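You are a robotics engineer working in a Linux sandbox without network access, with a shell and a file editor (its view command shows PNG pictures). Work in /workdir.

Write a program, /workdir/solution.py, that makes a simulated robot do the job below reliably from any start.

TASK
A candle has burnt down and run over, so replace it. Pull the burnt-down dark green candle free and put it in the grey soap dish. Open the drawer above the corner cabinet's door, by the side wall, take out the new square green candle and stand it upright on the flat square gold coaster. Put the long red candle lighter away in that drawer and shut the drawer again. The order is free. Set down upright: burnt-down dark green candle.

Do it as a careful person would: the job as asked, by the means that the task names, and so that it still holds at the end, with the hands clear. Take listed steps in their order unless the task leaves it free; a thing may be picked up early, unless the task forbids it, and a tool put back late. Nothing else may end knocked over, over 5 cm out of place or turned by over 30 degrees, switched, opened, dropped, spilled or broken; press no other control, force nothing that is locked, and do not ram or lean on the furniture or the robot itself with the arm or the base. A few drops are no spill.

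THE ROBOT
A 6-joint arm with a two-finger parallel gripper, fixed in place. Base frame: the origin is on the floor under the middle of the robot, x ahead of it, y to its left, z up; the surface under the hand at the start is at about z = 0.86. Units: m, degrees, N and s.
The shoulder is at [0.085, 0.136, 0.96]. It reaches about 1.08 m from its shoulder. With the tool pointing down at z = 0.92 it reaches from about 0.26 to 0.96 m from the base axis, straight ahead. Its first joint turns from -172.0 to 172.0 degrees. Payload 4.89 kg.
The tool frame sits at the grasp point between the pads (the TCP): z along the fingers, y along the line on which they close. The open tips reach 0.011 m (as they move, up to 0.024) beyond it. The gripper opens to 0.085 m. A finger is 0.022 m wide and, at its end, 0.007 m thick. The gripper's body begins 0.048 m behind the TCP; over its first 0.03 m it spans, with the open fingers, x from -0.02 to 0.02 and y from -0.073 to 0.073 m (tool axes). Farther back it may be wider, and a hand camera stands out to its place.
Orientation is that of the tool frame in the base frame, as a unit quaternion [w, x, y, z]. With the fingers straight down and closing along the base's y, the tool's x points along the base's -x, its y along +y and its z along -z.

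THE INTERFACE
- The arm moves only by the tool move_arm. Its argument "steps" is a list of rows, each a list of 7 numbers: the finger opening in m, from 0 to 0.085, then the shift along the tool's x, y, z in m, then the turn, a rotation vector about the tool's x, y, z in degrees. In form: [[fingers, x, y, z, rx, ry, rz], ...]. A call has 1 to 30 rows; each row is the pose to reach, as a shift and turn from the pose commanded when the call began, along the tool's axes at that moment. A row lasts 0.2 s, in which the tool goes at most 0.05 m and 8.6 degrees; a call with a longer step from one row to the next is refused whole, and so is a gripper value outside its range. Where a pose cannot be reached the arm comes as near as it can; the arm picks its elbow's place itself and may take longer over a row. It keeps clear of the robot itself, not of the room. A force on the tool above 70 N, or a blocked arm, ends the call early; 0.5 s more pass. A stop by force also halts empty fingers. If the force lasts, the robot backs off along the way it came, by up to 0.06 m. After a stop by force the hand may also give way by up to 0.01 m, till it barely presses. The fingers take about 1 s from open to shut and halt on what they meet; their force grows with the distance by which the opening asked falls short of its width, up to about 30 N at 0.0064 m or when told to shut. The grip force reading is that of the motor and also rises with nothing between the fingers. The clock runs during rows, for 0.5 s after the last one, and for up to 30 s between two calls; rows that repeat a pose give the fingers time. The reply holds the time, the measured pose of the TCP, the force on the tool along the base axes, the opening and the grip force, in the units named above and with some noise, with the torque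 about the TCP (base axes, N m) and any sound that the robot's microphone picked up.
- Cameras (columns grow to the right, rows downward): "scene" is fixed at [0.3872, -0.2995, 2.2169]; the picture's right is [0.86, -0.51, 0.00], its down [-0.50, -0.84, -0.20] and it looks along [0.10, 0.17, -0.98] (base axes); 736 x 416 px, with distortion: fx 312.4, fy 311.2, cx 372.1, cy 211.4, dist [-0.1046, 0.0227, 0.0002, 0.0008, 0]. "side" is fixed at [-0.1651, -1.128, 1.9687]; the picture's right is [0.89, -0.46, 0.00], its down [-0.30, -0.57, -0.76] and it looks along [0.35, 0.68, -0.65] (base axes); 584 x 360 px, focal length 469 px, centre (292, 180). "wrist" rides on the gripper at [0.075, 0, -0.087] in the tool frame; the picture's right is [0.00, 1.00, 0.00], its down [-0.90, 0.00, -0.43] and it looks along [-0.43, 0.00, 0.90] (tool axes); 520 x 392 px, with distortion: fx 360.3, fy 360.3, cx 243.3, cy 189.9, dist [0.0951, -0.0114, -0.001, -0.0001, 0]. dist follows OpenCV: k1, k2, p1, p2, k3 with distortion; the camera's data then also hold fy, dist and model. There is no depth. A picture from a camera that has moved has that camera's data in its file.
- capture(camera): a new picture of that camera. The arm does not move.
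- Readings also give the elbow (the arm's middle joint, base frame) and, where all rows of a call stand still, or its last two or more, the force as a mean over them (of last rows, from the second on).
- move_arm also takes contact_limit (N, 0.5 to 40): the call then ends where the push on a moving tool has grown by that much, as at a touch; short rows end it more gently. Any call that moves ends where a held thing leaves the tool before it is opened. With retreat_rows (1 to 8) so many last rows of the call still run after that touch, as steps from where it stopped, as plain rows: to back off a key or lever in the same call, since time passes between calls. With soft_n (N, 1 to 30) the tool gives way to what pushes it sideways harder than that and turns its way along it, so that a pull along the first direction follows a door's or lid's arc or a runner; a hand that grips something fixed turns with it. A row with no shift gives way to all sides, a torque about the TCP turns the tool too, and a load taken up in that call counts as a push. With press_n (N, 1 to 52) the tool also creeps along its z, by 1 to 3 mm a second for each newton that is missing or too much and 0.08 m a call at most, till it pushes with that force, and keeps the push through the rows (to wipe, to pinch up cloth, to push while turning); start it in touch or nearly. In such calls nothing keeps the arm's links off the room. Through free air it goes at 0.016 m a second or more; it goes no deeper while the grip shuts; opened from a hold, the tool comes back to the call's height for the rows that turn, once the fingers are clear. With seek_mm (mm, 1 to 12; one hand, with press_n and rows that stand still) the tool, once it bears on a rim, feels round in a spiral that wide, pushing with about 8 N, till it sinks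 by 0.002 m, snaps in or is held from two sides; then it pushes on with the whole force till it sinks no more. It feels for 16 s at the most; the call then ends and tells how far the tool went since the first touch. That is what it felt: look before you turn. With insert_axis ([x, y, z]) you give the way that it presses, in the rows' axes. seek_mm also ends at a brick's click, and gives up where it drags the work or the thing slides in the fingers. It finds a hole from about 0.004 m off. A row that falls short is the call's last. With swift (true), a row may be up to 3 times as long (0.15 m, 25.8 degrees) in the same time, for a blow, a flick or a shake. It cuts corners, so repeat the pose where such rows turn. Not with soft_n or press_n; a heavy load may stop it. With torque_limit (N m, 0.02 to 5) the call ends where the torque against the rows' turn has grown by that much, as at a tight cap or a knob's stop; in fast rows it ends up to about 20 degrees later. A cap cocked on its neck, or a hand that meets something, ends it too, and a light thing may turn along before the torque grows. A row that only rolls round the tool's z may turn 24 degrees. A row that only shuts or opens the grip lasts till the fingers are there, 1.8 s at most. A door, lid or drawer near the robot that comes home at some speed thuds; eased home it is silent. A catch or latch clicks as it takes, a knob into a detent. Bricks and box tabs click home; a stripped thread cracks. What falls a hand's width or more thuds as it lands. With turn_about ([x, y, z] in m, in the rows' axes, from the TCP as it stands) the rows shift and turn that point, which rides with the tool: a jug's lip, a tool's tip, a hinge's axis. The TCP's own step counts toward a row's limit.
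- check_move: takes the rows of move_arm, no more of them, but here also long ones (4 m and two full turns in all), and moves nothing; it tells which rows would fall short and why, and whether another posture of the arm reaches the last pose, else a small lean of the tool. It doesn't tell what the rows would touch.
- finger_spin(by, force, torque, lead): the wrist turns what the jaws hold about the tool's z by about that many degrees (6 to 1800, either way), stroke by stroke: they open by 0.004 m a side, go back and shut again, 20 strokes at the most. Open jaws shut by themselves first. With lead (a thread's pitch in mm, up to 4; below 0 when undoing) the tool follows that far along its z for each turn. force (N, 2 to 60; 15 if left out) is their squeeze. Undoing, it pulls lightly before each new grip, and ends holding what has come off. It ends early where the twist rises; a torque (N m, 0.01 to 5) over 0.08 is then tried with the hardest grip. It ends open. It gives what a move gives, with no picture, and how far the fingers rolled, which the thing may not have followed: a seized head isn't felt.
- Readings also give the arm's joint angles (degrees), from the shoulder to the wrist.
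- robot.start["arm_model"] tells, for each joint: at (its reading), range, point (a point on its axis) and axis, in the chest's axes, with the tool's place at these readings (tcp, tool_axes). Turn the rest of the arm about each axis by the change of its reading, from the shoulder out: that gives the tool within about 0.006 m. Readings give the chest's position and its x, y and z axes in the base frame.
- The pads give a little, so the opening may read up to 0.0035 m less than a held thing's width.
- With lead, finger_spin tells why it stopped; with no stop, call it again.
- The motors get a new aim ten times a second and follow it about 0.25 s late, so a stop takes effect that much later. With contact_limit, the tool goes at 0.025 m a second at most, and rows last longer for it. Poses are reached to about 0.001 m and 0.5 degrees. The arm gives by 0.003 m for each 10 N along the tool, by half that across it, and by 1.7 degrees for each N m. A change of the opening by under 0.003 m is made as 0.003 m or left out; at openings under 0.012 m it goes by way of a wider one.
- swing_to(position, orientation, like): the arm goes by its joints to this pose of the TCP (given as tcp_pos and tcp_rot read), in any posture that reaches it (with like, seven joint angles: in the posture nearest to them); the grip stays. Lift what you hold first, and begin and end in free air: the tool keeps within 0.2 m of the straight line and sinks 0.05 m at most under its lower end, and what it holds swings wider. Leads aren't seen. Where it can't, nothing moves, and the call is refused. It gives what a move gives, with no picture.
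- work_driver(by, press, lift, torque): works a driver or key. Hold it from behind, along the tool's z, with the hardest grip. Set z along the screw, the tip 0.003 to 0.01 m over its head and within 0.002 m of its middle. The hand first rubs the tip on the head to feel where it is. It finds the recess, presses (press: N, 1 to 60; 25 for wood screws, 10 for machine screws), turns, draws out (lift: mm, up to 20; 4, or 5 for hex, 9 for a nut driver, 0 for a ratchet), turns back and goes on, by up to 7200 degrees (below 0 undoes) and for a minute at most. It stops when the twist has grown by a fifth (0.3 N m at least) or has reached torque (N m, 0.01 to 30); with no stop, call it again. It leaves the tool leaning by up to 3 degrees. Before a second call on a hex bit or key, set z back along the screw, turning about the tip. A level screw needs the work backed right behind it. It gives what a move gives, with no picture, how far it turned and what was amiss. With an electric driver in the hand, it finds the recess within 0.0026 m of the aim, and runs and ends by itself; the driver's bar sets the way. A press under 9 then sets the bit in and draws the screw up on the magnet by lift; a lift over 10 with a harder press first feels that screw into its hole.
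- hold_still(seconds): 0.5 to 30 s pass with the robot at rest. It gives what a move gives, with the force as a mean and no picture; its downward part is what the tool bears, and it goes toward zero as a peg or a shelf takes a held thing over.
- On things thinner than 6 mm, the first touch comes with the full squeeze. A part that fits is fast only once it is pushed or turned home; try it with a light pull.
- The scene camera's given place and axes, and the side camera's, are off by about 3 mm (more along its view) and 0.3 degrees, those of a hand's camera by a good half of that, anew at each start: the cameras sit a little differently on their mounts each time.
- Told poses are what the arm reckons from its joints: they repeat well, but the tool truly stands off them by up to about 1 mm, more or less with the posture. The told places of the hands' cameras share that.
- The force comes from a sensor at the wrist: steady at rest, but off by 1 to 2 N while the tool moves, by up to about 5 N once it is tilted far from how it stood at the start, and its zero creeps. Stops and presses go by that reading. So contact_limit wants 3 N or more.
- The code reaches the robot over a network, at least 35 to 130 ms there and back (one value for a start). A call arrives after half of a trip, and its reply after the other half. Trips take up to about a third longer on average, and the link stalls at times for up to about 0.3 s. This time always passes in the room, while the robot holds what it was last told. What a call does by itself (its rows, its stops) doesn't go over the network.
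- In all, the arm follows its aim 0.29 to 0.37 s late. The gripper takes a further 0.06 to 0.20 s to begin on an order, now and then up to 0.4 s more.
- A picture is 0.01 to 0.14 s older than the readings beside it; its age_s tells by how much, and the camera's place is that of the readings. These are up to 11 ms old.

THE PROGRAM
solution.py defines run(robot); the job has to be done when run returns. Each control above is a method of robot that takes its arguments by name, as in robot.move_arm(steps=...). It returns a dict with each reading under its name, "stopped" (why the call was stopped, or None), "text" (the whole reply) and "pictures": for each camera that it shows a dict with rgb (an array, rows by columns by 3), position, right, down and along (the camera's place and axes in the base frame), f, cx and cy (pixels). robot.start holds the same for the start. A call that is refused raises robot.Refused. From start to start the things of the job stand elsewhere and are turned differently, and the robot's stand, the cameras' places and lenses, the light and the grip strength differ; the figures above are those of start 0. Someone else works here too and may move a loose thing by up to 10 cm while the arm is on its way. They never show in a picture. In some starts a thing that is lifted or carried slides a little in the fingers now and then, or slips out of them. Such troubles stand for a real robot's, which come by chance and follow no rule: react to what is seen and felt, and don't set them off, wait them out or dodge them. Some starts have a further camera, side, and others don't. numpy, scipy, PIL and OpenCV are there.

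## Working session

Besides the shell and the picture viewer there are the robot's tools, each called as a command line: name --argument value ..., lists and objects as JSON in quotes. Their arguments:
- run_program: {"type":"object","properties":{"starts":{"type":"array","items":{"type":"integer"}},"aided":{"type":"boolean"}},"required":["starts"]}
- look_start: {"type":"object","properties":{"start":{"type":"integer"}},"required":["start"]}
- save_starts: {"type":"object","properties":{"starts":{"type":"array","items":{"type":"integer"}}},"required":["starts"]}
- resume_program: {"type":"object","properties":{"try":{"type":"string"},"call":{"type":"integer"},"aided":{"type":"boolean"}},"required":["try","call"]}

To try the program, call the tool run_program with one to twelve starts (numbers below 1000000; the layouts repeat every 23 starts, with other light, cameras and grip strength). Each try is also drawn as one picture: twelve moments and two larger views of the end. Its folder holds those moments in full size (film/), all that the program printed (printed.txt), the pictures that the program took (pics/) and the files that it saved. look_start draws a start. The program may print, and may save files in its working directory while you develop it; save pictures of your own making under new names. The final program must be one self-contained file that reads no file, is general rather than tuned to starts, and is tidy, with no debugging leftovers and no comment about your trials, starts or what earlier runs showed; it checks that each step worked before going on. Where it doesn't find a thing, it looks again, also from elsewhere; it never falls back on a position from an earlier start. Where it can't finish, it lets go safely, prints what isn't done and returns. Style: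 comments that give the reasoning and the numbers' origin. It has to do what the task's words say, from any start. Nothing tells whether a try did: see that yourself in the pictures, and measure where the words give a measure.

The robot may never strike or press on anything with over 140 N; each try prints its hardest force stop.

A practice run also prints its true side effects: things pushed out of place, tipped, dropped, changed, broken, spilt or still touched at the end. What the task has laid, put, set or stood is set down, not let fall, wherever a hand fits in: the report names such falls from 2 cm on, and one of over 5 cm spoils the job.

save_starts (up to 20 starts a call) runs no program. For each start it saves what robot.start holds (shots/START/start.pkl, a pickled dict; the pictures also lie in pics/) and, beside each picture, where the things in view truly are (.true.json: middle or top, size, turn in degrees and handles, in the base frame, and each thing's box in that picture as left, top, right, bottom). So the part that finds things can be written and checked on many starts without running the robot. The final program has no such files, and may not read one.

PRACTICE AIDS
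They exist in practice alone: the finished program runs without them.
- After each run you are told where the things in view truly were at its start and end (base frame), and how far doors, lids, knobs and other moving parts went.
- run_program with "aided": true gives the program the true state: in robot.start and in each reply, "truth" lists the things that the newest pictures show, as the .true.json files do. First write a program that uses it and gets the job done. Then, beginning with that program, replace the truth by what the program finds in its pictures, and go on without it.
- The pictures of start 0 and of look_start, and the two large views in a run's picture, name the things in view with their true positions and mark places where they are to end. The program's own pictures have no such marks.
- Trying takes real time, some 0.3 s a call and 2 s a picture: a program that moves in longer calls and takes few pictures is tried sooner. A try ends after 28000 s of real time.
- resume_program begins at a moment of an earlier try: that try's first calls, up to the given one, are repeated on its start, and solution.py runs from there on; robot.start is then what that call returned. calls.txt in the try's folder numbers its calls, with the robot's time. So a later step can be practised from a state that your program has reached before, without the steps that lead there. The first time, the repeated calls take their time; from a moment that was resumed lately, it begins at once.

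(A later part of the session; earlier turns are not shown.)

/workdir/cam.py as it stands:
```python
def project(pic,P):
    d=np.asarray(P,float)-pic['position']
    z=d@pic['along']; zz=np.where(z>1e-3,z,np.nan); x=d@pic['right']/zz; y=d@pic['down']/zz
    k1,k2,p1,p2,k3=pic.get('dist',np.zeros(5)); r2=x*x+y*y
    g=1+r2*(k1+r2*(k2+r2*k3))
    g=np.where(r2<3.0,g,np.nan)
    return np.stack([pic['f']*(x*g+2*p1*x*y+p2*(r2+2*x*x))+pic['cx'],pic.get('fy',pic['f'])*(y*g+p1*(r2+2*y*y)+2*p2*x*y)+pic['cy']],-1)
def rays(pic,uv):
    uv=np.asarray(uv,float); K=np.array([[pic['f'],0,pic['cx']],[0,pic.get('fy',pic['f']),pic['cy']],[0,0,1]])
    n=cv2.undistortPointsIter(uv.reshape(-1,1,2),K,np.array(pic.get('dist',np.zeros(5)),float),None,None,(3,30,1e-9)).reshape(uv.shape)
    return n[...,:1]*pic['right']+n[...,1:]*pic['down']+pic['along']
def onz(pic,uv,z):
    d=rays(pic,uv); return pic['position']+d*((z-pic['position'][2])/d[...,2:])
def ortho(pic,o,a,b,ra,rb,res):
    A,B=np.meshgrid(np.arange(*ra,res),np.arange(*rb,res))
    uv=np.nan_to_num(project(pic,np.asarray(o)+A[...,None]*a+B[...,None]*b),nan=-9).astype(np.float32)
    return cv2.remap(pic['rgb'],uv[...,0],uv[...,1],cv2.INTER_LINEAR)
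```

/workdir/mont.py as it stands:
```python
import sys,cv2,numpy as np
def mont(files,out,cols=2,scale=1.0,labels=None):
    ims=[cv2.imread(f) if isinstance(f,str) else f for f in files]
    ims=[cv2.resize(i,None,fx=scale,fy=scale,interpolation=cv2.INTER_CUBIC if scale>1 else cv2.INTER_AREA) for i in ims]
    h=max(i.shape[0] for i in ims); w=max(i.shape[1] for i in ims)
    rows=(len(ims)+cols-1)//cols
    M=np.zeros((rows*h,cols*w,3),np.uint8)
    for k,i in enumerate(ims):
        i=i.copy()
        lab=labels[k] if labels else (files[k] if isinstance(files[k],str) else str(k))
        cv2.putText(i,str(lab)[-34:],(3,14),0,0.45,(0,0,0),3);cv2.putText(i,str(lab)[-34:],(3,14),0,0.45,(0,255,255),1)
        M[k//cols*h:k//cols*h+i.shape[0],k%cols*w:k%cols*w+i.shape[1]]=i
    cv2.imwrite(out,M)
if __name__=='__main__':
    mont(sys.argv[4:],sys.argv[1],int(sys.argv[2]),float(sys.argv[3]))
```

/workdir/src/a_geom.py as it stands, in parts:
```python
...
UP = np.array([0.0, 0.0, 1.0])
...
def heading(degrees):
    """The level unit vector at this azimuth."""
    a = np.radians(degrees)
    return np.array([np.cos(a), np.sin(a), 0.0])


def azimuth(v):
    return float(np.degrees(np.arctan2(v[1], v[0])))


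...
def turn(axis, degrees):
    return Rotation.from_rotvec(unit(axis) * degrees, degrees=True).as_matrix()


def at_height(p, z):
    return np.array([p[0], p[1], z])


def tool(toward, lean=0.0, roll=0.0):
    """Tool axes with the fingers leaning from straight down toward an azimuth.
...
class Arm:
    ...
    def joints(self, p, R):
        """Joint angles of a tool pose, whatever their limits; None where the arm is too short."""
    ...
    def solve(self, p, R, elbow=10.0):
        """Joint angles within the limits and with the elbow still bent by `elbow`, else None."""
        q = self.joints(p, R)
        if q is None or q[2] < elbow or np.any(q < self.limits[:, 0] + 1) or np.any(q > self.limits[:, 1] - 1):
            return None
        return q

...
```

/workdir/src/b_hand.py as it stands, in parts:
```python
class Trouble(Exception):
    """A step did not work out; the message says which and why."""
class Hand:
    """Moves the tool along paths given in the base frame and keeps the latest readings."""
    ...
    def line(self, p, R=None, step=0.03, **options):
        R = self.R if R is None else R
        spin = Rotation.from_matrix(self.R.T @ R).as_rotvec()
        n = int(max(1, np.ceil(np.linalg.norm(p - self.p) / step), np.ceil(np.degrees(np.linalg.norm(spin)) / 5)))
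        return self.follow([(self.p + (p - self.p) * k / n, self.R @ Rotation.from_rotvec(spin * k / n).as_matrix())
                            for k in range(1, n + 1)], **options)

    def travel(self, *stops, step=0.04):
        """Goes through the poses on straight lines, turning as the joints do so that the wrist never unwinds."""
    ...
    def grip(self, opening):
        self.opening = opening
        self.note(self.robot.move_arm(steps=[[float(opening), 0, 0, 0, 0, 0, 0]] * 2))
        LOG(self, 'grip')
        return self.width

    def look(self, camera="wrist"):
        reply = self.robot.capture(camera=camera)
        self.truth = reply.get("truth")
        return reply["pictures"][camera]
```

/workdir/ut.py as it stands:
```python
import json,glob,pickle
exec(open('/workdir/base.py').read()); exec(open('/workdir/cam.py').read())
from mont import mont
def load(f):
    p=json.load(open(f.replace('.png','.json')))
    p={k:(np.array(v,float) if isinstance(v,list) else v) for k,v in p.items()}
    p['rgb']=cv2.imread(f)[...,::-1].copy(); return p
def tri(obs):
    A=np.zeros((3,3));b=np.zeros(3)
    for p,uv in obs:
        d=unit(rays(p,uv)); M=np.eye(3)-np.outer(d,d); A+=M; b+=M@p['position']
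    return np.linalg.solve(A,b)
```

run_program --starts '[0,7,14,17,3]' --aided true

```text
start 0: the program ran to its end; ended at 29 s after 18 calls; force stops 0; side effects: stub is still touched; picture: runs/007_start0/film.png
truly, at the start (base frame, m): burnt-down candle middle [0.938, 0.271, 0.894], turned -81.0 degrees; soap dish middle [0.537, -0.031, 0.872], turned 8.0 degrees; corner cabinet drawer middle [0.817, 0.032, 0.737], slid to 0.0 (shut 0.0, open 0.615); candle coaster middle [0.938, 0.273, 0.861], turned -81.0 degrees; candle lighter middle [0.327, 0.41, 0.87], turned 67.0 degrees; small dish middle [0.707, 0.149, 0.875], turned -45.0 degrees; plastic scraper middle [0.586, 0.254, 0.867], turned -41.0 degrees; bath oil cap middle [0.799, 0.247, 0.975], turned -80.0 degrees; soap pump middle [0.755, 0.301, 1.003], slid to -0.0 (shut 0.0, open 0.009); bath oil bottle middle [0.799, 0.247, 0.919], turned -80.0 degrees; mouthwash cap middle [0.732, 0.35, 0.97], turned -85.0 degrees; hand soap bottle middle [0.757, 0.301, 0.924], turned -72.0 degrees; hair dryer middle [0.923, 0.019, 0.883], turned -45.0 degrees; mouthwash bottle middle [0.732, 0.35, 0.918], turned -85.0 degrees
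truly, at the end (base frame, m): burnt-down candle middle [0.91, 0.262, 0.993], turned -79.0 degrees; soap dish middle [0.537, -0.031, 0.872], turned 8.0 degrees; corner cabinet drawer middle [0.817, 0.032, 0.737], slid to 0.0 (shut 0.0, open 0.615); candle coaster middle [0.938, 0.273, 0.861], turned -81.0 degrees; candle lighter middle [0.327, 0.41, 0.87], turned 67.0 degrees; bath oil bottle middle [0.799, 0.247, 0.919], turned -80.0 degrees; wax drip middle [0.925, 0.309, 0.861], turned -81.0 degrees; wax slab middle [0.953, 0.214, 0.865], turned -81.0 degrees; face wash tube middle [0.849, 0.385, 0.935], turned 164.0 degrees; soap pump middle [0.755, 0.301, 1.003], slid to -0.0 (shut 0.0, open 0.009); wax run middle [1.018, 0.274, 0.862], turned -81.0 degrees; hand soap bottle middle [0.757, 0.301, 0.924], turned -72.0 degrees; tube cap middle [0.849, 0.385, 0.87], turned 164.0 degrees; toothbrush middle [0.864, 0.442, 0.959], turned -157.0 degrees; mouthwash cap middle [0.732, 0.35, 0.97], turned -85.0 degrees; toothbrush middle [0.876, 0.454, 0.95], turned -175.0 degrees
truly, parts that move: corner cabinet drawer slides from 0 (shut) to 615 (open) mm: 0 at the start, 0 to 0 on the way, 0 at the end; soap pump slides from 0 (shut) to 9 (open) mm: -0 at the start, -0 to -0 on the way, -0 at the end
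e
move t 9.5 p [0.8749 0.2548 1.0391] q [  7.9  47.   41.5  98.3  88.6 172.9] F [-0.1, 0.1, 0.1] M [-0.02, 0.01, 0.01] w 0.0852 gf 0.0 stop None
move t 10.9 p [0.9044 0.2615 0.9606] q [  8.2  53.5  41.1 104.6  88.9 173.1] F [0.1, -0.2, 0.1] M [0.04, 0.05, 0.02] w 0.0852 gf 0.1 stop None
move t 14.8 p [0.9331 0.2703 0.8898] q [  8.5  61.7  35.8 107.5  89.1 173.9] F [0.4, -0.2, 0.1] M [0.03, 0.07, 0.04] w 0.0852 gf 0.1 stop None
grip t 17.7 p [0.9326 0.2712 0.8901] q [  8.6  61.6  35.8 107.5  89.1 174.2] F [-0.1, -0.2, 0.5] M [0.05, 0.05, -0.03] w 0.0624 gf 29.5 stop None mean force: [0.03, 0.08, 0.58]
move t 18.7 p [0.9326 0.2712 0.8901] q [  8.6  61.7  35.6 107.2  89.1 174.3] F [-2.5, 0.7, -3.0] M [0.02, 0.04, -0.08] w 0.0624 gf 29.2 stop None
move t 19.6 p [0.9325 0.2712 0.8903] q [  8.7  61.7  35.7 107.3  89.4 174.5] F [-1.5, -0.4, -8.7] M [-0.08, 0.0, -0.16] w 0.0621 gf 29.4 stop None
move t 20.6 p [0.9327 0.2712 0.891 ] q [  8.7  61.8  35.4 107.   89.4 174.8] F [-3.7, 0.4, -12.4] M [-0.11, 0.01, -0.35] w 0.0621 gf 28.2 stop None
move t 21.6 p [0.9326 0.2713 0.8911] q [  8.7  61.7  35.5 107.1  89.6 174.9] F [-2.6, -0.4, -16.0] M [-0.21, -0.04, -0.36] w 0.0615 gf 28.0 stop None
move t 22.5 p [0.9335 0.2707 0.9018] q [  8.5  61.4  34.6 106.   88.9 173.8] F [0.1, 0.3, -1.2] M [-0.01, 0.06, -0.02] w 0.0612 gf 27.0 stop None
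move t 23.5 p [0.9328 0.2701 0.9018] q [  8.4  61.4  34.5 105.8  88.8 173.7] F [0.1, -0.1, -1.1] M [0.03, 0.02, 0.03] w 0.0612 gf 27.2 stop None
move t 24.4 p [0.9327 0.27   0.9039] q [  8.4  61.4  34.3 105.5  88.8 173.7] F [0.4, 0.1, -1.0] M [0.0, 0.09, 0.02] w 0.0612 gf 27.4 stop None
move t 25.4 p [0.9328 0.2702 0.9057] q [  8.4  61.3  34.1 105.2  88.8 173.7] F [0.5, -0.1, -1.0] M [0.04, 0.08, 0.02] w 0.0612 gf 27.1 stop None
move t 26.3 p [0.9328 0.2701 0.9076] q [  8.4  61.3  33.9 105.   88.8 173.7] F [0.5, -0.4, -0.9] M [0.1, 0.09, 0.02] w 0.0612 gf 26.3 stop None
move t 27.3 p [0.9327 0.2699 0.9099] q [  8.4  61.2  33.6 104.7  88.8 173.7] F [0.6, -0.2, -0.9] M [0.05, 0.1, 0.0] w 0.0612 gf 26.9 stop None
move t 28.7 p [0.9039 0.2624 0.9902] q [  8.2  53.3  37.  100.2  88.8 173.5] F [0.2, 0.6, -0.8] M [-0.07, 0.06, 0.0] w 0.0612 gf 26.8 stop None
{'name': 'burnt-down candle', 'centre': [0.91, 0.262, 0.993], 'size': [0.063, 0.06, 0.064], 'yaw': -79.0, 'tilt': 2, 'foot_top_z': [0.96, 1.026]} {'name': 'candle coaster', 'centre': [0.938, 0.273, 0.861], 'size': [0.064, 0.064, 0.002], 'yaw': -81.0, 'tilt': 0, 'foot_top_z': [0.86, 0.862]}

start 7: the program ran to its end; ended at 27 s after 18 calls; force stops 0; side effects: stub is still touched; picture: runs/007_start7/film.png
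truly, at the start (base frame, m): burnt-down candle middle [0.938, 0.271, 0.894], turned -81.0 degrees; soap dish middle [0.587, 0.026, 0.872], turned 44.0 degrees; corner cabinet drawer middle [0.817, 0.032, 0.737], slid to 0.0 (shut 0.0, open 0.615); candle coaster middle [0.938, 0.273, 0.861], turned -81.0 degrees; candle lighter middle [0.338, 0.256, 0.87], turned 37.0 degrees; small dish middle [0.707, 0.149, 0.875], turned -45.0 degrees; plastic scraper middle [0.586, 0.254, 0.867], turned -41.0 degrees; soap pump middle [0.755, 0.301, 1.003], slid to -0.0 (shut 0.0, open 0.009); bath oil cap middle [0.799, 0.247, 0.975], turned -80.0 degrees; mouthwash cap middle [0.732, 0.35, 0.97], turned -85.0 degrees; hand soap bottle middle [0.757, 0.301, 0.924], turned -72.0 degrees; bath oil bottle middle [0.799, 0.247, 0.919], turned -80.0 degrees; mouthwash bottle middle [0.732, 0.35, 0.918], turned -85.0 degrees
truly, at the end (base frame, m): burnt-down candle middle [0.909, 0.256, 0.989], turned -81.0 degrees; soap dish middle [0.587, 0.026, 0.872], turned 44.0 degrees; corner cabinet drawer middle [0.817, 0.032, 0.737], slid to 0.0 (shut 0.0, open 0.615); candle coaster middle [0.938, 0.273, 0.861], turned -81.0 degrees; candle lighter middle [0.338, 0.256, 0.87], turned 37.0 degrees; bath oil bottle middle [0.799, 0.247, 0.919], turned -80.0 degrees; wax drip middle [0.925, 0.309, 0.861], turned -81.0 degrees; wax slab middle [0.953, 0.214, 0.865], turned -81.0 degrees; face wash tube middle [0.849, 0.385, 0.935], turned 164.0 degrees; wax run middle [1.018, 0.274, 0.862], turned -81.0 degrees; hand soap bottle middle [0.757, 0.301, 0.924], turned -72.0 degrees; tube cap middle [0.849, 0.385, 0.87], turned 164.0 degrees; toothbrush middle [0.864, 0.442, 0.959],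 turned -157.0 degrees; mouthwash cap middle [0.732, 0.35, 0.97], turned -85.0 degrees; toothbrush middle [0.876, 0.454, 0.95], turned -175.0 degrees; mouthwash bottle middle [0.732, 0.35, 0.918], turned -85.0 degrees
truly, parts that move: corner cabinet drawer slides from 0 (shut) to 615 (open) mm: 0 at the start, 0 to 0 on the way, 0 at the end; soap pump slides from 0 (shut) to 9 (open) mm: -0 at the start, -0 to -0 on the way, -0 at the end
e t 9.0 p [0.8746 0.255  1.0405] q [  8.   46.8  41.7  98.5  88.8 173. ] F [0.2, -0.3, 0.7] M [0.04, 0.05, -0.01] w 0.0852 gf 0.2 stop None
move t 10.5 p [0.9048 0.2619 0.9603] q [  8.2  53.6  41.  104.7  88.8 173.2] F [0.7, 0.4, 1.4] M [-0.05, 0.12, -0.02] w 0.0852 gf 0.1 stop None
move t 14.2 p [0.9332 0.2698 0.8898] q [  8.5  61.6  35.9 107.6  88.9 173.9] F [-0.2, 0.2, 1.3] M [-0.02, 0.01, -0.04] w 0.0852 gf 0.1 stop None
grip t 16.5 p [0.9327 0.2714 0.8908] q [  8.5  61.6  35.7 107.3  88.8 174.2] F [0.0, 3.4, 3.0] M [-0.01, 0.07, -0.1] w 0.0619 gf 24.4 stop None mean force: [-0.21, 2.53, 2.4]
move t 17.4 p [0.9326 0.2714 0.8908] q [  8.5  61.5  36.  107.6  88.8 174.1] F [0.0, 4.1, 3.0] M [-0.05, 0.06, -0.8] w 0.0619 gf 24.3 stop None
move t 18.3 p [0.9331 0.2715 0.8909] q [  8.5  61.5  36.2 107.9  88.7 173. ] F [0.8, 4.6, 2.3] M [-0.07, -0.03, -0.84] w 0.0624 gf 24.8 stop None
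move t 19.2 p [0.9334 0.2717 0.8908] q [  8.5  61.6  35.8 107.6  88.7 171.8] F [3.8, 6.4, 1.8] M [-0.21, -0.06, -0.94] w 0.0629 gf 24.5 stop None
move t 20.1 p [0.9339 0.2718 0.8907] q [  8.4  61.6  36.  107.9  88.4 170.8] F [5.4, 5.3, 1.8] M [0.05, -0.06, -0.99] w 0.0629 gf 25.4 stop None
move t 21.0 p [0.9348 0.2719 0.8907] q [  8.4  61.8  35.4 107.4  88.2 169.7] F [6.4, 6.0, 1.6] M [-0.15, -0.16, -1.1] w 0.0631 gf 24.9 stop None
move t 21.9 p [0.9352 0.272  0.8907] q [  8.3  61.8  35.5 107.6  88.1 168.8] F [9.5, 7.4, 1.7] M [0.07, -0.08, -1.21] w 0.0631 gf 25.0 stop None
move t 22.7 p [0.9356 0.2722 0.8904] q [  8.2  62.   35.1 107.3  87.7 167.6] F [8.4, 7.1, 1.0] M [-0.02, -0.17, -1.27] w 0.0641 gf 25.0 stop None
move t 23.6 p [0.9358 0.2724 0.8904] q [  8.2  61.8  35.6 107.8  87.5 166.6] F [12.8, 7.0, 1.3] M [0.18, -0.15, -1.45] w 0.0643 gf 25.0 stop None
move t 24.5 p [0.9359 0.2725 0.8908] q [  8.2  61.6  36.  108.2  87.4 165.3] F [10.8, 8.3, 1.5] M [-0.17, -0.38, -1.34] w 0.0648 gf 24.6 stop None
move t 25.4 p [0.9356 0.2726 0.8909] q [  8.2  61.9  35.4 107.5  87.4 164.4] F [11.1, 7.7, 1.0] M [-0.01, -0.22, -1.45] w 0.0653 gf 24.6 stop None
move t 26.9 p [0.9033 0.2581 0.9891] q [  7.7  53.5  36.6  99.1  88.  170.1] F [-0.1, 0.1, -0.4] M [0.01, 0.01, -0.03] w 0.0619 gf 24.7 stop None
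{'name': 'burnt-down candle', 'centre': [0.909, 0.256, 0.989], 'size': [0.063, 0.06, 0.064], 'yaw': -81.0, 'tilt': 5, 'foot_top_z': [0.953, 1.024]} {'name': 'candle coaster', 'centre': [0.938, 0.273, 0.861], 'size': [0.064, 0.064, 0.002], 'yaw': -81.0, 'tilt': 0, 'foot_top_z': [0.86, 0.862]}

start 14: the program ran to its end; ended at 26 s after 17 calls; force stops 0; side effects: stub is still touched; picture: runs/007_start14/film.png
truly, at the start (base frame, m): burnt-down candle middle [0.938, 0.271, 0.894], turned -81.0 degrees; soap dish middle [0.506, 0.033, 0.872], turned 25.0 degrees; corner cabinet drawer middle [0.817, 0.032, 0.737], slid to 0.0 (shut 0.0, open 0.615); candle coaster middle [0.938, 0.273, 0.861], turned -81.0 degrees; candle lighter middle [0.342, 0.304, 0.87], turned -84.0 degrees; vanity light switch middle [0.661, -0.519, 1.175], turned to 25.0 degrees (shut -25.0, open 25.0)
truly, at the end (base frame, m): burnt-down candle middle [0.913, 0.26, 0.978], turned -81.0 degrees; soap dish middle [0.506, 0.033, 0.872], turned 25.0 degrees; corner cabinet drawer middle [0.817, 0.032, 0.737], slid to 0.0 (shut 0.0, open 0.615); candle coaster middle [0.938, 0.273, 0.861], turned -81.0 degrees; candle lighter middle [0.342, 0.304, 0.87], turned -84.0 degrees; bath oil cap middle [0.799, 0.247, 0.975], turned -80.0 degrees; wax lump middle [0.897, 0.234, 0.862], turned -81.0 degrees; bath oil bottle middle [0.799, 0.247, 0.919], turned -80.0 degrees; wax drip middle [0.925, 0.309, 0.861], turned -81.0 degrees; wax slab middle [0.953, 0.214, 0.865], turned -81.0 degrees; face wash tube middle [0.849, 0.385, 0.935], turned 164.0 degrees; soap pump middle [0.755, 0.301, 1.003], slid to -0.0 (shut 0.0, open 0.009); wax run middle [1.018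, 0.274, 0.862], turned -81.0 degrees; hand soap bottle middle [0.757, 0.301, 0.924], turned -72.0 degrees; tube cap middle [0.849, 0.385, 0.87], turned 164.0 degrees; toothbrush middle [0.864, 0.442, 0.959], turned -157.0 degrees
truly, parts that move: corner cabinet drawer slides from 0 (shut) to 615 (open) mm: 0 at the start, 0 to 0 on the way, 0 at the end; vanity light switch turns from -25 (shut) to 25 (open) degrees: 25 at the start, 25 to 25 on the way, 25 at the end; soap pump slides from 0 (shut) to 9 (open) mm: -0 at the start, -0 to -0 on the way, -0 at the end
 t 8.4 p [0.8749 0.2556 1.0403] q [  8.1  46.9  41.5  98.4  88.8 173.2] F [-0.4, -0.1, 1.0] M [-0.01, -0.06, -0.02] w 0.0853 gf 0.0 stop None
move t 9.8 p [0.9042 0.2628 0.9597] q [  8.3  53.5  41.2 104.7  88.8 173.4] F [-0.4, -0.4, 0.8] M [0.05, -0.06, 0.0] w 0.0853 gf 0.0 stop None
move t 13.5 p [0.9328 0.2699 0.8902] q [  8.5  61.6  35.9 107.5  88.9 173.6] F [0.4, 0.1, 0.8] M [-0.03, 0.06, -0.02] w 0.0853 gf 0.0 stop None
grip t 15.2 p [0.9327 0.2708 0.891 ] q [  8.4  61.6  35.9 107.4  88.6 173.4] F [-1.7, 1.7, 2.5] M [0.07, 0.06, -0.05] w 0.0619 gf 27.1 stop None mean force: [-0.8, 1.11, 1.64]
move t 16.1 p [0.9325 0.2711 0.8913] q [  8.7  61.8  35.4 107.   89.4 173.8] F [-1.5, 1.7, 1.3] M [0.19, 0.13, -0.2] w 0.0619 gf 27.0 stop None
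move t 17.0 p [0.9322 0.2715 0.8919] q [  9.   61.8  35.1 106.9  90.6 174. ] F [-0.5, 1.3, 1.9] M [0.28, 0.09, -0.39] w 0.0615 gf 25.6 stop None
move t 17.9 p [0.9322 0.272  0.8926] q [  9.4  62.   34.8 106.7  91.9 174.3] F [-0.1, 1.9, 2.5] M [0.23, 0.16, -0.37] w 0.0615 gf 25.1 stop None
move t 18.7 p [0.9321 0.2723 0.8931] q [  9.7  62.1  34.6 106.7  92.9 174.5] F [-0.1, 2.1, 1.8] M [0.24, 0.05, -0.38] w 0.0612 gf 25.2 stop None
move t 19.6 p [0.9319 0.2729 0.8935] q [ 10.1  62.8  33.  105.4  94.3 174.6] F [-2.0, 0.0, 2.5] M [0.43, 0.29, -0.47] w 0.0612 gf 25.0 stop None
move t 20.5 p [0.9321 0.2737 0.8942] q [ 10.6  62.7  33.2 105.8  96.1 174.6] F [-2.9, -1.0, 3.4] M [0.15, 0.07, -0.23] w 0.0609 gf 25.3 stop None
move t 21.4 p [0.9321 0.2745 0.8956] q [ 11.1  63.1  32.4 105.4  97.8 174.6] F [-4.0, -0.8, 3.1] M [-0.18, -0.09, -0.18] w 0.0605 gf 23.2 stop None
move t 22.9 p [0.9316 0.276  0.8964] q [ 11.7  63.4  31.8 104.9  99.5 175. ] F [-1.8, 2.5, 3.0] M [-0.29, -0.13, -0.32] w 0.0592 gf 24.9 stop None
move t 23.8 p [0.9314 0.2762 0.8966] q [ 11.8  63.3  32.1 105.3  99.9 175. ] F [-1.5, 1.4, 2.9] M [0.11, 0.05, -0.27] w 0.0588 gf 24.4 stop None
move t 24.6 p [0.9313 0.2768 0.897 ] q [ 12.   63.6  31.5 104.8 100.5 175.1] F [-3.4, -1.7, 3.2] M [0.33, 0.07, -0.3] w 0.0588 gf 25.1 stop None
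move t 26.1 p [0.9041 0.263  0.989 ] q [  8.5  53.3  37.3 100.7  89.5 173. ] F [-0.4, 0.1, -0.1] M [-0.04, -0.04, -0.04] w 0.0564 gf 27.6 stop None
{'name': 'burnt-down candle', 'centre': [0.913, 0.26, 0.978], 'size': [0.063, 0.06, 0.064], 'yaw': -81.0, 'tilt': 9, 'foot_top_z': [0.941, 1.014]} {'name': 'candle coaster', 'centre': [0.938, 0.273, 0.861], 'size': [0.064, 0.064, 0.002], 'yaw': -81.0, 'tilt': 0, 'foot_top_z': [0.86, 0.862]}

start 17: the program ran to its end; ended at 24 s after 17 calls; force stops 1, the hardest at 70 N; side effects: stub is still touched; picture: runs/007_start17/film.png
truly, at the start (base frame, m): burnt-down candle middle [0.938, 0.27, 0.894], turned -81.0 degrees; soap dish middle [0.557, -0.049, 0.872], turned 129.0 degrees; corner cabinet drawer middle [0.817, 0.032, 0.737], slid to 0.0 (shut 0.0, open 0.615); candle coaster middle [0.938, 0.272, 0.861], turned -81.0 degrees; candle lighter middle [0.332, 0.423, 0.87], turned 179.0 degrees; small dish middle [0.707, 0.148, 0.875], turned -45.0 degrees; plastic scraper middle [0.586, 0.254, 0.867], turned -41.0 degrees; bath oil cap middle [0.799, 0.246, 0.975], turned -80.0 degrees; soap pump middle [0.755, 0.3, 1.003], slid to -0.0 (shut 0.0, open 0.009); bath oil bottle middle [0.799, 0.246, 0.919], turned -80.0 degrees; mouthwash cap middle [0.732, 0.35, 0.97], turned -85.0 degrees; hand soap bottle middle [0.757, 0.301, 0.924], turned -72.0 degrees; hair dryer middle [0.923, 0.019, 0.883], turned -45.0 degrees; mouthwash bottle middle [0.732, 0.35, 0.918], turned -85.0 degrees
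truly, at the end (base frame, m): burnt-down candle middle [0.936, 0.271, 0.896], turned -80.0 degrees; soap dish middle [0.557, -0.049, 0.872], turned 129.0 degrees; corner cabinet drawer middle [0.817, 0.032, 0.737], slid to 0.0 (shut 0.0, open 0.615); candle coaster middle [0.938, 0.272, 0.861], turned -81.0 degrees; candle lighter middle [0.332, 0.423, 0.87], turned 179.0 degrees; wax drip middle [0.925, 0.309, 0.861], turned -81.0 degrees; wax lump middle [0.897, 0.234, 0.862], turned -81.0 degrees; wax slab middle [0.953, 0.213, 0.865], turned -81.0 degrees; wax run middle [1.018, 0.274, 0.862], turned -81.0 degrees; bath oil bottle middle [0.799, 0.246, 0.919], turned -80.0 degrees; tube cap middle [0.85, 0.384, 0.87], turned 164.0 degrees; face wash tube middle [0.85, 0.384, 0.935], turned 164.0 degrees; bath oil cap middle [0.799, 0.246, 0.975], turned -80.0 degrees; hand soap bottle middle [0.757, 0.301, 0.924], turned -72.0 degrees; travel toothbrush middle [0.869, 0.445, 0.926], turned -84.0 degrees; toothbrush middle [0.864, 0.442, 0.959], turned -157.0 degrees
truly, parts that move: corner cabinet drawer slides from 0 (shut) to 615 (open) mm: 0 at the start, 0 to 0 on the way, 0 at the end; soap pump slides from 0 (shut) to 9 (open) mm: -0 at the start, -0 to -0 on the way, -0 at the end
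  89.2 173.5] F [-0.7, -0.3, -0.1] M [0.04, -0.09, 0.02] w 0.0853 gf 0.1 stop None
grip t 14.8 p [0.9325 0.2696 0.8909] q [  8.5  61.4  36.3 107.9  88.9 173.6] F [-0.8, 3.1, 1.7] M [0.01, -0.02, -0.03] w 0.0619 gf 41.0 stop None mean force: [-0.83, 1.65, 1.0]
move t 15.7 p [0.9325 0.2697 0.8909] q [  8.5  61.4  36.2 107.8  89.  173.7] F [-0.4, 0.9, 0.1] M [0.02, -0.04, -0.02] w 0.0619 gf 41.0 stop None
move t 16.5 p [0.9325 0.2697 0.8909] q [  8.5  61.4  36.1 107.7  89.1 173.7] F [-0.1, -2.8, -0.2] M [0.02, -0.04, -0.02] w 0.0619 gf 41.1 stop None
move t 17.3 p [0.9327 0.2697 0.891 ] q [  8.5  61.5  36.  107.6  89.2 173.9] F [0.5, -4.8, -1.6] M [0.01, -0.05, -0.12] w 0.0619 gf 39.8 stop None
move t 18.2 p [0.9327 0.2697 0.891 ] q [  8.6  61.5  35.9 107.6  89.2 174. ] F [0.1, -6.9, -1.9] M [0.0, -0.05, -0.13] w 0.0619 gf 39.8 stop None
move t 19.0 p [0.9327 0.2698 0.891 ] q [  8.6  61.6  35.8 107.4  89.3 174. ] F [0.6, -9.1, -3.4] M [0.0, -0.03, -0.13] w 0.0619 gf 39.7 stop None
move t 19.8 p [0.9327 0.2698 0.891 ] q [  8.6  61.6  35.7 107.3  89.3 174.1] F [0.7, -11.4, -3.4] M [0.02, -0.02, -0.13] w 0.0615 gf 39.2 stop None
move t 20.7 p [0.9327 0.2698 0.8911] q [  8.6  61.7  35.6 107.2  89.5 174.1] F [1.1, -13.5, -4.8] M [-0.04, 0.0, -0.14] w 0.0615 gf 40.3 stop None
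move t 21.5 p [0.9327 0.2699 0.8911] q [  8.7  61.7  35.5 107.2  89.5 174.2] F [1.2, -15.6, -4.5] M [-0.05, -0.01, -0.14] w 0.0615 gf 39.4 stop None
move t 22.3 p [0.9326 0.2699 0.8912] q [  8.7  61.7  35.4 107.   89.7 174.3] F [1.5, -17.6, -6.0] M [-0.1, -0.02, -0.15] w 0.0615 gf 39.3 stop None
move t 23.1 p [0.9326 0.27   0.8912] q [  8.7  61.8  35.3 107.   89.8 174.3] F [1.8, -19.4, -6.3] M [-0.17, -0.03, -0.15] w 0.0615 gf 39.6 stop None
move t 24.1 p [0.9302 0.2704 0.8972] q [  8.8  60.9  36.5 107.6  90.  174.9] F [-0.1, -0.6, -0.3] M [0.06, 0.0, 0.01] w 0.0598 gf 41.2 stop stopped in row 3: the force on the tool passed its limit at 70 N (the readings are from after the stop); the commanded pose is now the measured one stops so far: 1, the hardest at 70 N stopped in row 3: the force on the tool passed its limit at 70 N (the readings are from after the stop); the commanded pose is now the measured one
{'name': 'burnt-down candle', 'centre': [0.936, 0.271, 0.896], 'size': [0.063, 0.06, 0.064], 'yaw': -80.0, 'tilt': 1, 'foot_top_z': [0.863, 0.928]} {'name': 'candle coaster', 'centre': [0.938, 0.272, 0.861], 'size': [0.064, 0.064, 0.002], 'yaw': -81.0, 'tilt': 0, 'foot_top_z': [0.86, 0.862]}

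start 3: the program ran to its end; ended at 32 s after 18 calls; force stops 0; side effects: stub is still touched; picture: runs/007_start3/film.png
truly, at the start (base frame, m): burnt-down candle middle [1.009, 0.412, 0.894], turned -81.0 degrees; soap dish middle [0.578, 0.303, 0.872], turned -87.0 degrees; corner cabinet drawer middle [0.887, 0.173, 0.737], slid to 0.0 (shut 0.0, open 0.615); candle coaster middle [1.008, 0.414, 0.861], turned -81.0 degrees; candle lighter middle [0.282, 0.52, 0.87], turned -157.0 degrees; vanity light switch middle [0.732, -0.378, 1.175], turned to 25.0 degrees (shut -25.0, open 25.0)
truly, at the end (base frame, m): burnt-down candle middle [0.98, 0.408, 0.992], turned -82.0 degrees; soap dish middle [0.578, 0.303, 0.872], turned -87.0 degrees; corner cabinet drawer middle [0.887, 0.173, 0.737], slid to 0.0 (shut 0.0, open 0.615); candle coaster middle [1.008, 0.414, 0.861], turned -81.0 degrees; candle lighter middle [0.282, 0.52, 0.87], turned -157.0 degrees; bath oil cap middle [0.869, 0.388, 0.975], turned -80.0 degrees; wax lump middle [0.968, 0.375, 0.862], turned -81.0 degrees; bath oil bottle middle [0.869, 0.388, 0.919], turned -80.0 degrees; face wash tube middle [0.92, 0.526, 0.935], turned 164.0 degrees; wax slab middle [1.023, 0.355, 0.865], turned -81.0 degrees; soap pump middle [0.826, 0.442, 1.003], slid to -0.0 (shut 0.0, open 0.009); wax run middle [1.089, 0.415, 0.862], turned -81.0 degrees; hand soap bottle middle [0.828, 0.443, 0.924], turned -72.0 degrees; tube cap middle [0.92, 0.526, 0.87], turned 164.0 degrees; toothbrush middle [0.935, 0.583, 0.959], turned -157.0 degrees; travel toothbrush middle [0.94, 0.587, 0.926], turned -84.0 degrees
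truly, parts that move: corner cabinet drawer slides from 0 (shut) to 615 (open) mm: 0 at the start, 0 to 0 on the way, 0 at the end; vanity light switch turns from -25 (shut) to 25 (open) degrees: 25 at the start, 25 to 25 on the way, 25 at the end; soap pump slides from 0 (shut) to 9 (open) mm: -0 at the start, -0 to -0 on the way, -0 at the end
01] w 0.0851 gf 0.0 stop None
move t 11.9 p [0.9756 0.4061 0.961 ] q [  17.3   66.    27.5  126.5   94.5 -173. ] F [-0.3, -0.5, -0.9] M [0.07, -0.13, 0.04] w 0.0851 gf 0.0 stop None
move t 15.8 p [1.0033 0.4109 0.8896] q [  17.1   77.8   13.9  124.6   94.4 -173.2] F [-0.5, 0.0, -0.7] M [-0.03, -0.13, 0.01] w 0.0851 gf 0.0 stop None
grip t 18.2 p [1.0033 0.4111 0.8901] q [  17.1   77.9   13.7  124.5   94.5 -173.3] F [0.2, -0.2, -0.4] M [0.01, -0.07, 0.07] w 0.0608 gf 27.3 stop None mean force: [0.08, -0.29, -0.37]
move t 19.2 p [1.0033 0.4111 0.8902] q [  17.1   78.    13.4  124.3   94.5 -173.4] F [-0.6, -0.4, -4.8] M [0.0, -0.09, 0.09] w 0.0608 gf 27.5 stop None
move t 20.2 p [1.0034 0.4112 0.8903] q [  17.1   78.    13.2  124.    94.5 -173.5] F [-2.8, -1.0, -10.0] M [-0.04, -0.11, 0.12] w 0.0608 gf 27.0 stop None
move t 21.3 p [1.0034 0.4112 0.8904] q [  17.1   78.2   12.8  123.7   94.5 -173.5] F [-2.7, -0.9, -13.0] M [-0.1, -0.07, 0.15] w 0.0608 gf 26.9 stop None
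move t 22.3 p [1.0035 0.4112 0.8904] q [  17.1   78.3   12.5  123.4   94.5 -173.6] F [-2.7, -0.8, -15.1] M [-0.12, -0.09, 0.17] w 0.0605 gf 27.1 stop None
move t 23.3 p [1.0035 0.4113 0.8906] q [  17.2   78.5   12.   123.    94.6 -173.7] F [-2.8, -0.7, -19.5] M [-0.23, -0.06, 0.21] w 0.0605 gf 26.4 stop None
move t 24.3 p [1.0035 0.4115 0.8908] q [  17.2   78.8   11.3  122.4   94.8 -173.8] F [-2.6, -0.2, -24.8] M [-0.36, -0.02, 0.22] w 0.0605 gf 26.3 stop None
move t 26.2 p [1.003  0.4112 0.9028] q [  17.1   77.6   12.5  123.    94.5 -173.2] F [-0.5, -0.1, -0.8] M [-0.01, -0.06, -0.02] w 0.0605 gf 26.3 stop None
move t 28.1 p [1.0039 0.4114 0.9064] q [  17.1   78.3   10.5  121.7   94.5 -173.2] F [-0.1, -0.5, -0.6] M [0.04, -0.03, 0.02] w 0.0605 gf 26.4 stop None
move t 29.1 p [1.0038 0.4114 0.9081] q [  17.1   78.4   10.1  121.4   94.5 -173.3] F [-0.2, -0.2, -1.2] M [0.01, -0.09, -0.01] w 0.0605 gf 26.6 stop None
move t 30.1 p [1.0031 0.4111 0.9106] q [  17.1   77.9   10.8  121.6   94.5 -173.2] F [-0.1, -0.1, -1.3] M [0.0, -0.06, 0.0] w 0.0605 gf 26.8 stop None
move t 31.6 p [0.975  0.4074 0.9894] q [  17.4   66.2   22.9  121.6   94.6 -173. ] F [0.0, -0.8, -0.8] M [0.08, 0.0, 0.05] w 0.0605 gf 26.9 stop None
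{'name': 'burnt-down candle', 'centre': [0.98, 0.408, 0.992], 'size': [0.063, 0.06, 0.064], 'yaw': -82.0, 'tilt': 1, 'foot_top_z': [0.959, 1.025]} {'name': 'candle coaster', 'centre': [1.008, 0.414, 0.861], 'size': [0.064, 0.064, 0.002], 'yaw': -81.0, 'tilt': 0, 'foot_top_z': [0.86, 0.862]}
```

```bash
cd /workdir; df -h . | tail -1; python3 - <<'E'
from ut import *
fs=sorted(glob.glob('runs/004_start0/pics/*wrist.png'))[-3:]
P=[load(f) for f in fs]
h=np.array([0.3487,-0.4363,0.756]); u=np.array([1,-1,0])/2**.5; v=np.array([1,1,0])/2**.5; Z=np.array([0,0,1.])
ims=[]
for z in (0.80,0.826):
    for p in P:
        im=ortho(p,[h[0],h[1],z],u,-v,(-0.3,0.3),(-0.4,0.05),0.00125)[...,::-1].copy()
        for k in range(-30,31,5): cv2.line(im,(240+k*8,0),(240+k*8,8),(0,0,255))
        for k in range(0,46,5): cv2.line(im,(0,k*8),(8,k*8),(0,0,255))
        ims.append(im)
mont(ims,'v/a.png',3,1)
E
```

```text
/dev/vda        252G  1.6G   80G   2% /
```

View /workdir/v/a.png

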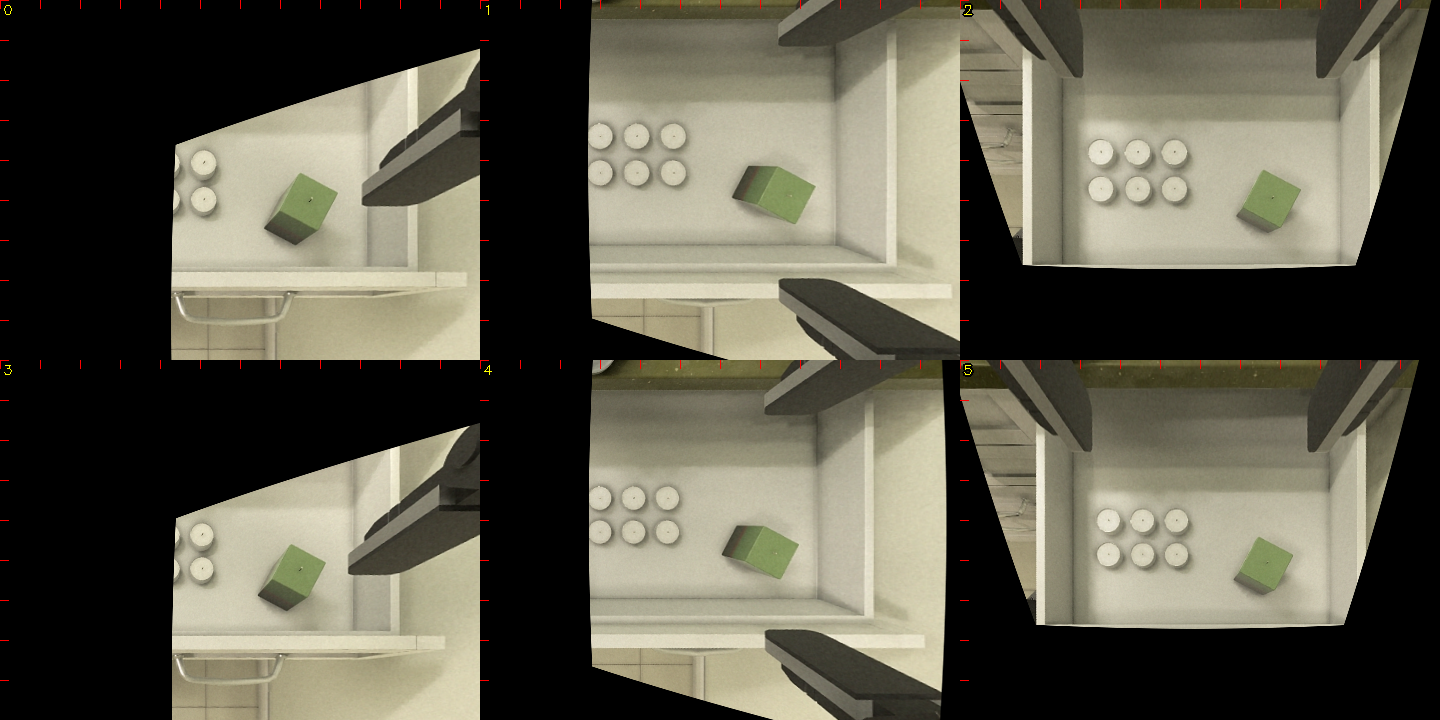

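```bash
cd /workdir; cat > src/z_log.py <<'E'


import pickle as _pk
np.set_printoptions(precision=4,suppress=True,linewidth=200)
_n=[0]
def NOTE(*a):
    with open('log.txt','a') as f: print(*a,file=f)
def LOG(s,tag):
    r=s.reply
    NOTE(' ',tag,'t',r['time'],'p',s.p,'q',s.q,'F',r['wrist_force'],'M',r['moment'],'w',r['gripper_width'],'gf',r['gripper_force'],*[l for l in r['text'].split('\n') if l.split(':')[0] not in ('time','tcp_pos','tcp_rot','wrist_force','moment','gripper_width','gripper_force','joint angles','elbow','chest position','chest axes',"joints allow a turn about the tool's z of",'mean force')])
def SAVE(s,reply,camera,tag):
    _n[0]+=1
    NOTE('  look',_n[0],camera,tag)
    _pk.dump(dict(pic=reply['pictures'][camera],truth=reply.get('truth'),tag=tag,camera=camera,p=s.p,R=s.R,width=s.width,time=reply['time']),open(f'cap{_n[0]:03d}_{camera}_{tag}.pkl','wb'))
def truth(T,name):
    for t in T:
        if t['name']==name: return t
E
python3 - <<'E'
s=open('/workdir/src/b_hand.py').read()
s=s.replace('''def look(self, camera="wrist"):
        reply = self.robot.capture(camera=camera)
''','''def look(self, camera="wrist", tag=""):
        reply = self.robot.capture(camera=camera)
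        SAVE(self, reply, camera, tag)
''')
open('/workdir/src/b_hand.py','w').write(s)
E
cat > src/aided.py <<'E'

TOP, FLOOR = 0.86, 0.719
def tip(g): return float(np.interp(g,[0,0.03,0.045,0.06,0.075,0.085],[0.024,0.024,0.0225,0.0195,0.015,0.011]))
def hand_shape(g):
    t=tip(g); S=[]
    for s in (-1,1):
        for x in (-0.006,0.006):
            S+=[(x,s*(g/2+0.003),t-d,0.005) for d in (0.005,0.015,0.03)]
            S+=[(x*1.2,s*(g/2+0.018),t-0.05,0.013),(x*1.2,s*(0.045+0.18*g),-0.08,0.014)]
        S+=[(0,s*0.02,-0.07,0.022)]
    S+=[(0,0,z,0.04) for z in np.arange(-0.11,-0.29,-0.025)]
    S+=[(-0.04,0,-0.102,0.021),(0.08,0,-0.1,0.022)]
    return np.array(S)
class Room:
    def __init__(s,handle,inward):
        s.handle=handle; s.inward=inward; s.v=heading(inward); s.u=heading(inward-90); s.pulled=0.0
    def at(s,u,v,z): return at_height(s.handle+u*s.u+v*s.v,z)
    def local(s,P):
        P=np.asarray(P); d=P-s.handle; return np.stack([d@s.u,d@s.v,P[...,2]],-1)
    def boxes(s):
        d=-s.pulled
        return np.array([[-2,0.012,0.5,0.28,0.8,TOP],[0.28,-2,0,0.5,2,2],[-0.25,d+0.035,0.68,0.25,d+0.056,0.825],[-0.228,d+0.056,0.7,0.228,d+0.068,0.795],
           [0.2155,d+0.056,0.7,0.228,0.1,0.795],[-0.228,d+0.056,0.7,-0.2155,0.1,0.795]])
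    def clearance(s,p,R,g):
        S=hand_shape(g); P=s.local(p+S[:,:3]@R.T)[:,None]; B=s.boxes()
        D=np.maximum(B[:,:3]-P,P-B[:,3:])
        return (np.linalg.norm(np.maximum(D,0),axis=2)+np.minimum(D.max(2),0)-S[:,3:]).min()

def ease(arm,p,R,side=None):
    out=np.cross(heading(azimuth(p-arm.foot)),UP)
    for c,dl,dy in sorted((dl+abs(dy),dl,dy) for dl in range(0,50,1) for dy in range(-30,31,2)):
        Q=turn(out,dl)@turn(UP,dy)@R; q=arm.solve(p,Q,8)
        if q is not None and (side is None or q[5]*side>0): return p,Q
    raise Trouble('reach')
def far_grasp(arm,c,face):
    best=None
    for skew in range(-12,13):
        for lean in range(10,50):
            R=tool(face+skew,lean,180)
            if arm.solve(c,R,elbow=12) is not None and arm.solve(c+0.025*UP,R,elbow=6) is not None:
                cost=abs(skew)+lean*0.3
                if best is None or cost<best[0]: best=(cost,face+skew,lean)
                break
    return best[1:]
def view(arm,target,dist,toward):
    R=tool(toward,0); p=target+dist*UP-(R@np.array([0.075,0,0]))-heading(toward)*(dist+0.087)*0.25
    return p,R
def run(robot):
    h=Hand(robot); arm=h.arm
    h.look('scene','start')
    d=truth(robot.start['truth'],'corner cabinet drawer') or truth(h.truth,'corner cabinet drawer')
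    if d is None: d={'handles':[[0.667,-0.047,0.756]],'axis':[-.71,-.71,0]}
    room=Room(np.array(d['handles'][0]),azimuth(-np.array(d['axis']))); az=room.inward
    def T(name):
        return truth(h.truth,name)
    def show(name):
        t=T(name); NOTE('TRUE',name,t and room.local(t['centre']).round(4),t and (t['yaw'],t['tilt']), t and (h.R.T@(t['centre']-h.p)).round(4)); return t
    def rise(z):
        if h.p[2]<z-0.01: h.line(*ease(arm,at_height(h.p,z),h.R,np.sign(h.q[5]) if abs(h.q[5])>90 else None))
    h.travel((room.at(-0.05,-0.16,1.1),tool(az-30)))
    h.look('scene','park'); T0=h.truth
    h.travel((room.at(0.0,-0.15,1.0),tool(az))); h.look('wrist','handle1')
    h.travel((room.at(0.0,-0.15,0.86),tool(az,25))); h.look('wrist','handle2')
    Rh=tool(az,55,90)@turn((0,1,0),-20); h.opening=0.045
    h.travel((room.handle-0.1*Rh[:,2],Rh)); h.line(room.handle-0.035*Rh[:,2],Rh)
    h.line(room.handle,Rh,contact_limit=8); h.grip(0); shut=h.p.copy()
    h.line(h.p-0.40*room.v,step=0.02); room.pulled=(shut-h.p)@room.v; opened=h.p.copy()
    h.grip(0.045); h.line(h.p-0.06*Rh[:,2]); h.opening=0.085
    h.travel((room.at(-0.05,-0.42,0.97),tool(az-90,10)),(room.at(-0.08,-0.2,1.1),tool(az-90)))
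    h.look('wrist','drawer1'); h.look('scene','open'); new=show('new square candle')
    h.travel((room.at(0,-0.24,1.08),tool(az))); h.look('wrist','drawer2')
    # lighter
    def near_yaw(p,yaw,period,lean=0,roll=0):
        c=[(abs(q[5]-h.q[5]),a) for a in yaw+np.arange(0,360,period) for q in [arm.solve(p,tool(a,lean,roll))] if q is not None and abs(q[5])<165]
        return min(c)[1]
    def lost(): return h.width<0.01 or (h.stopped and 'left' in h.stopped)
    t=truth(T0,'candle lighter') or truth(robot.start['truth'],'candle lighter')
    for k in range(4):
        body=np.array(t['centre'])-0.04*heading(t['yaw']); a=near_yaw(at_height(body,1.0),t['yaw'],180)
        h.opening=0.05
        h.travel((at_height(body,1.08 if k==0 else 0.99),tool(a))); h.look('wrist','lighter'); t1=show('candle lighter')
        same=np.linalg.norm(np.array(t1['centre'])-t['centre'])<0.004; t=t1
        if k and same: break
    h.line(at_height(body,0.915)); h.line(at_height(body,TOP+0.003+tip(0.028)),contact_limit=8); h.grip(0); h.look('wrist','lighterheld'); show('candle lighter')
    off=h.R.T@(np.array(t['centre'])-h.p)
    h.line(h.p+0.06*UP); h.look('wrist','lighterheld'); show('candle lighter')
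    spot=room.at(-0.07,-room.pulled+0.31,FLOOR+0.01); a=near_yaw(spot,az-90,180); R=tool(a); p=spot-R@off
    if not lost(): h.travel((at_height(p,0.95),R)); h.look('wrist','lighterheld'); show('candle lighter')
    if not lost(): h.line(p+0.012*UP); 
    if not lost(): h.line(p-0.006*UP,step=0.0015,contact_limit=4)
    h.grip(0.045); rise(0.98); h.opening=0.085; h.look('wrist','lighterput'); show('candle lighter'); h.look('scene','lighterput')
    # burnt candle
    t=truth(T0,'burnt-down candle'); face=t['yaw']+90; c=at_height(t['centre'],0.89)-0.005*heading(face)
    ga,lean=far_grasp(arm,c,face); R=tool(ga,lean,180); side=np.sign(arm.joints(c,R)[5]); NOTE('far',ga,lean)
    def over(p): return ease(arm,p,R,side)
    gate=at_height(c,1.05)-0.25*room.v
    h.travel((at_height(h.p,1.05),h.R),over(gate))
    h.travel(over(c+0.2*UP-0.06*heading(ga))); h.look('wrist','stub1')
    h.travel(over(c+0.14*UP+0.0*heading(ga))); h.look('wrist','stub2')
    h.travel(over(c+0.08*UP-0.02*heading(ga))); h.look('wrist','stub3'); show('burnt-down candle')
    h.line(c+0.025*UP,R,contact_limit=8); h.line(c,R,contact_limit=8); h.look('wrist','stub4'); h.grip(0); off=h.R.T@(np.array(t['centre'])-h.p); Rg=h.R.copy()
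    h.look('wrist','stubheld'); show('burnt-down candle')
    z0=h.p[2]
    h.line(h.p+0.024*UP,step=0.001)
    h.line(*over(c+0.11*UP-0.0*heading(ga))); h.look('wrist','stubheld'); show('burnt-down candle')
    if not lost(): h.travel(over(at_height(gate,1.0)))
    t=truth(T0,'soap dish') or truth(robot.start['truth'],'soap dish')
    for k in range(4):
        if lost(): break
        a=near_yaw(at_height(t['centre'],0.9),t['yaw']+90,180,lean,180); R2=tool(a,lean,180); p=at_height(t['centre'],0.869+0.032)-R2@off
        h.travel((p+(0.1 if k==0 else 0.05)*UP-0.075*heading(a),R2)); h.look('wrist','dish'); t1=show('soap dish'); show('burnt-down candle')
        same=np.linalg.norm(np.array(t1['centre'])-t['centre'])<0.004; t=t1
        if k and same: break
    if not lost(): h.line(p+0.04*UP,R2)
    if not lost(): h.line(p+0.014*UP,R2)
    if not lost(): h.line(p-0.01*UP,R2,step=0.0015,contact_limit=4)
    h.grip(0.075); rise(1.02); h.opening=0.085; h.look('wrist','stubput'); show('burnt-down candle'); show('soap dish'); h.look('scene','stubput')
    co=T('candle coaster') or truth(T0,'candle coaster') or dict(centre=room.at(-0.085,0.568,0.861))
    goal=at_height(co['centre'],0.862+0.04)-0.003*heading(face)
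    ga,lean=far_grasp(arm,goal,face); R=tool(ga,lean,180); side=np.sign(arm.joints(goal,R)[5]); NOTE('far',ga,lean)
    h.travel(over(gate),over(goal+0.13*UP-0.02*heading(ga))); h.look('wrist','coaster'); show('candle coaster')
    h.travel(over(gate))
    t=new
    for k in range(4):
        opts=[]
        for a in t['yaw']+np.arange(0,360,90):
            Rn=tool(a,lean,180); p=at_height(t['centre'],FLOOR+0.04)-0.003*heading(a); q=arm.solve(p,Rn); q2=arm.solve(p+0.2*UP,Rn)
            if q is not None and q2 is not None: opts.append((min(room.clearance(p,Rn,0.075),0.015)-abs(q[5]-side*175)*1e-5,a,p,Rn,room.clearance(p,Rn,0.075)))
        NOTE([(round(o[1]),round(o[4],4)) for o in opts])
        _,a,p,Rn,_=max(opts,key=lambda o:o[0])
        if k==0: h.travel((at_height(p,1.0),Rn))
        else: h.travel((p+0.11*UP,Rn))
        h.look('wrist','new'); t1=show('new square candle')
        same=np.linalg.norm(np.array(t1['centre'])-t['centre'])<0.004; t=t1
        if k and same: break
    h.opening=0.075; h.line(p+0.065*UP,Rn); h.line(p,Rn,contact_limit=8); h.grip(0); h.look('wrist','newheld'); show('new square candle')
    h.line(at_height(p,0.98),Rn); h.look('wrist','newheld'); show('new square candle')
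    if not lost(): h.travel(over(at_height(gate,1.0)),over(goal+0.1*UP-0.02*heading(ga)))
    if not lost(): h.travel(over(goal+0.06*UP-0.04*heading(ga))); h.look('wrist','newheld'); show('new square candle'); show('candle coaster')
    if not lost(): h.line(goal+0.025*UP,R)
    if not lost(): h.line(goal+0.012*UP,R)
    if not lost(): h.line(goal-0.008*UP,R,step=0.0015,contact_limit=4)
    h.grip(0.08); h.look('wrist','newput'); h.line(*over(h.p+0.1*UP-0.02*heading(ga))); h.opening=0.085; h.look('wrist','newput'); show('new square candle'); show('candle coaster')
    h.travel(over(gate))
    h.opening=0.045
    h.travel((room.at(-0.05,-0.42,0.97),tool(az-90,10)),(opened-0.07*Rh[:,2],Rh)); h.look('scene','newput')
    h.line(opened,Rh,contact_limit=8); h.grip(0)
    h.line(shut-0.015*room.v,step=0.02); h.line(shut+0.006*room.v,step=0.0015,contact_limit=10)
    NOTE('shut',room.local(h.p)-room.local(shut))
    h.grip(0.045); h.line(h.p-0.1*Rh[:,2]); h.travel((room.at(-0.05,-0.2,1.1),tool(az-60))); h.look('scene','end')
    for n in ('new square candle','candle coaster','burnt-down candle','soap dish'): show(n)
E
cat src/a_geom.py src/b_hand.py src/z_log.py src/aided.py > solution.py
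```

```text
(no output)
```

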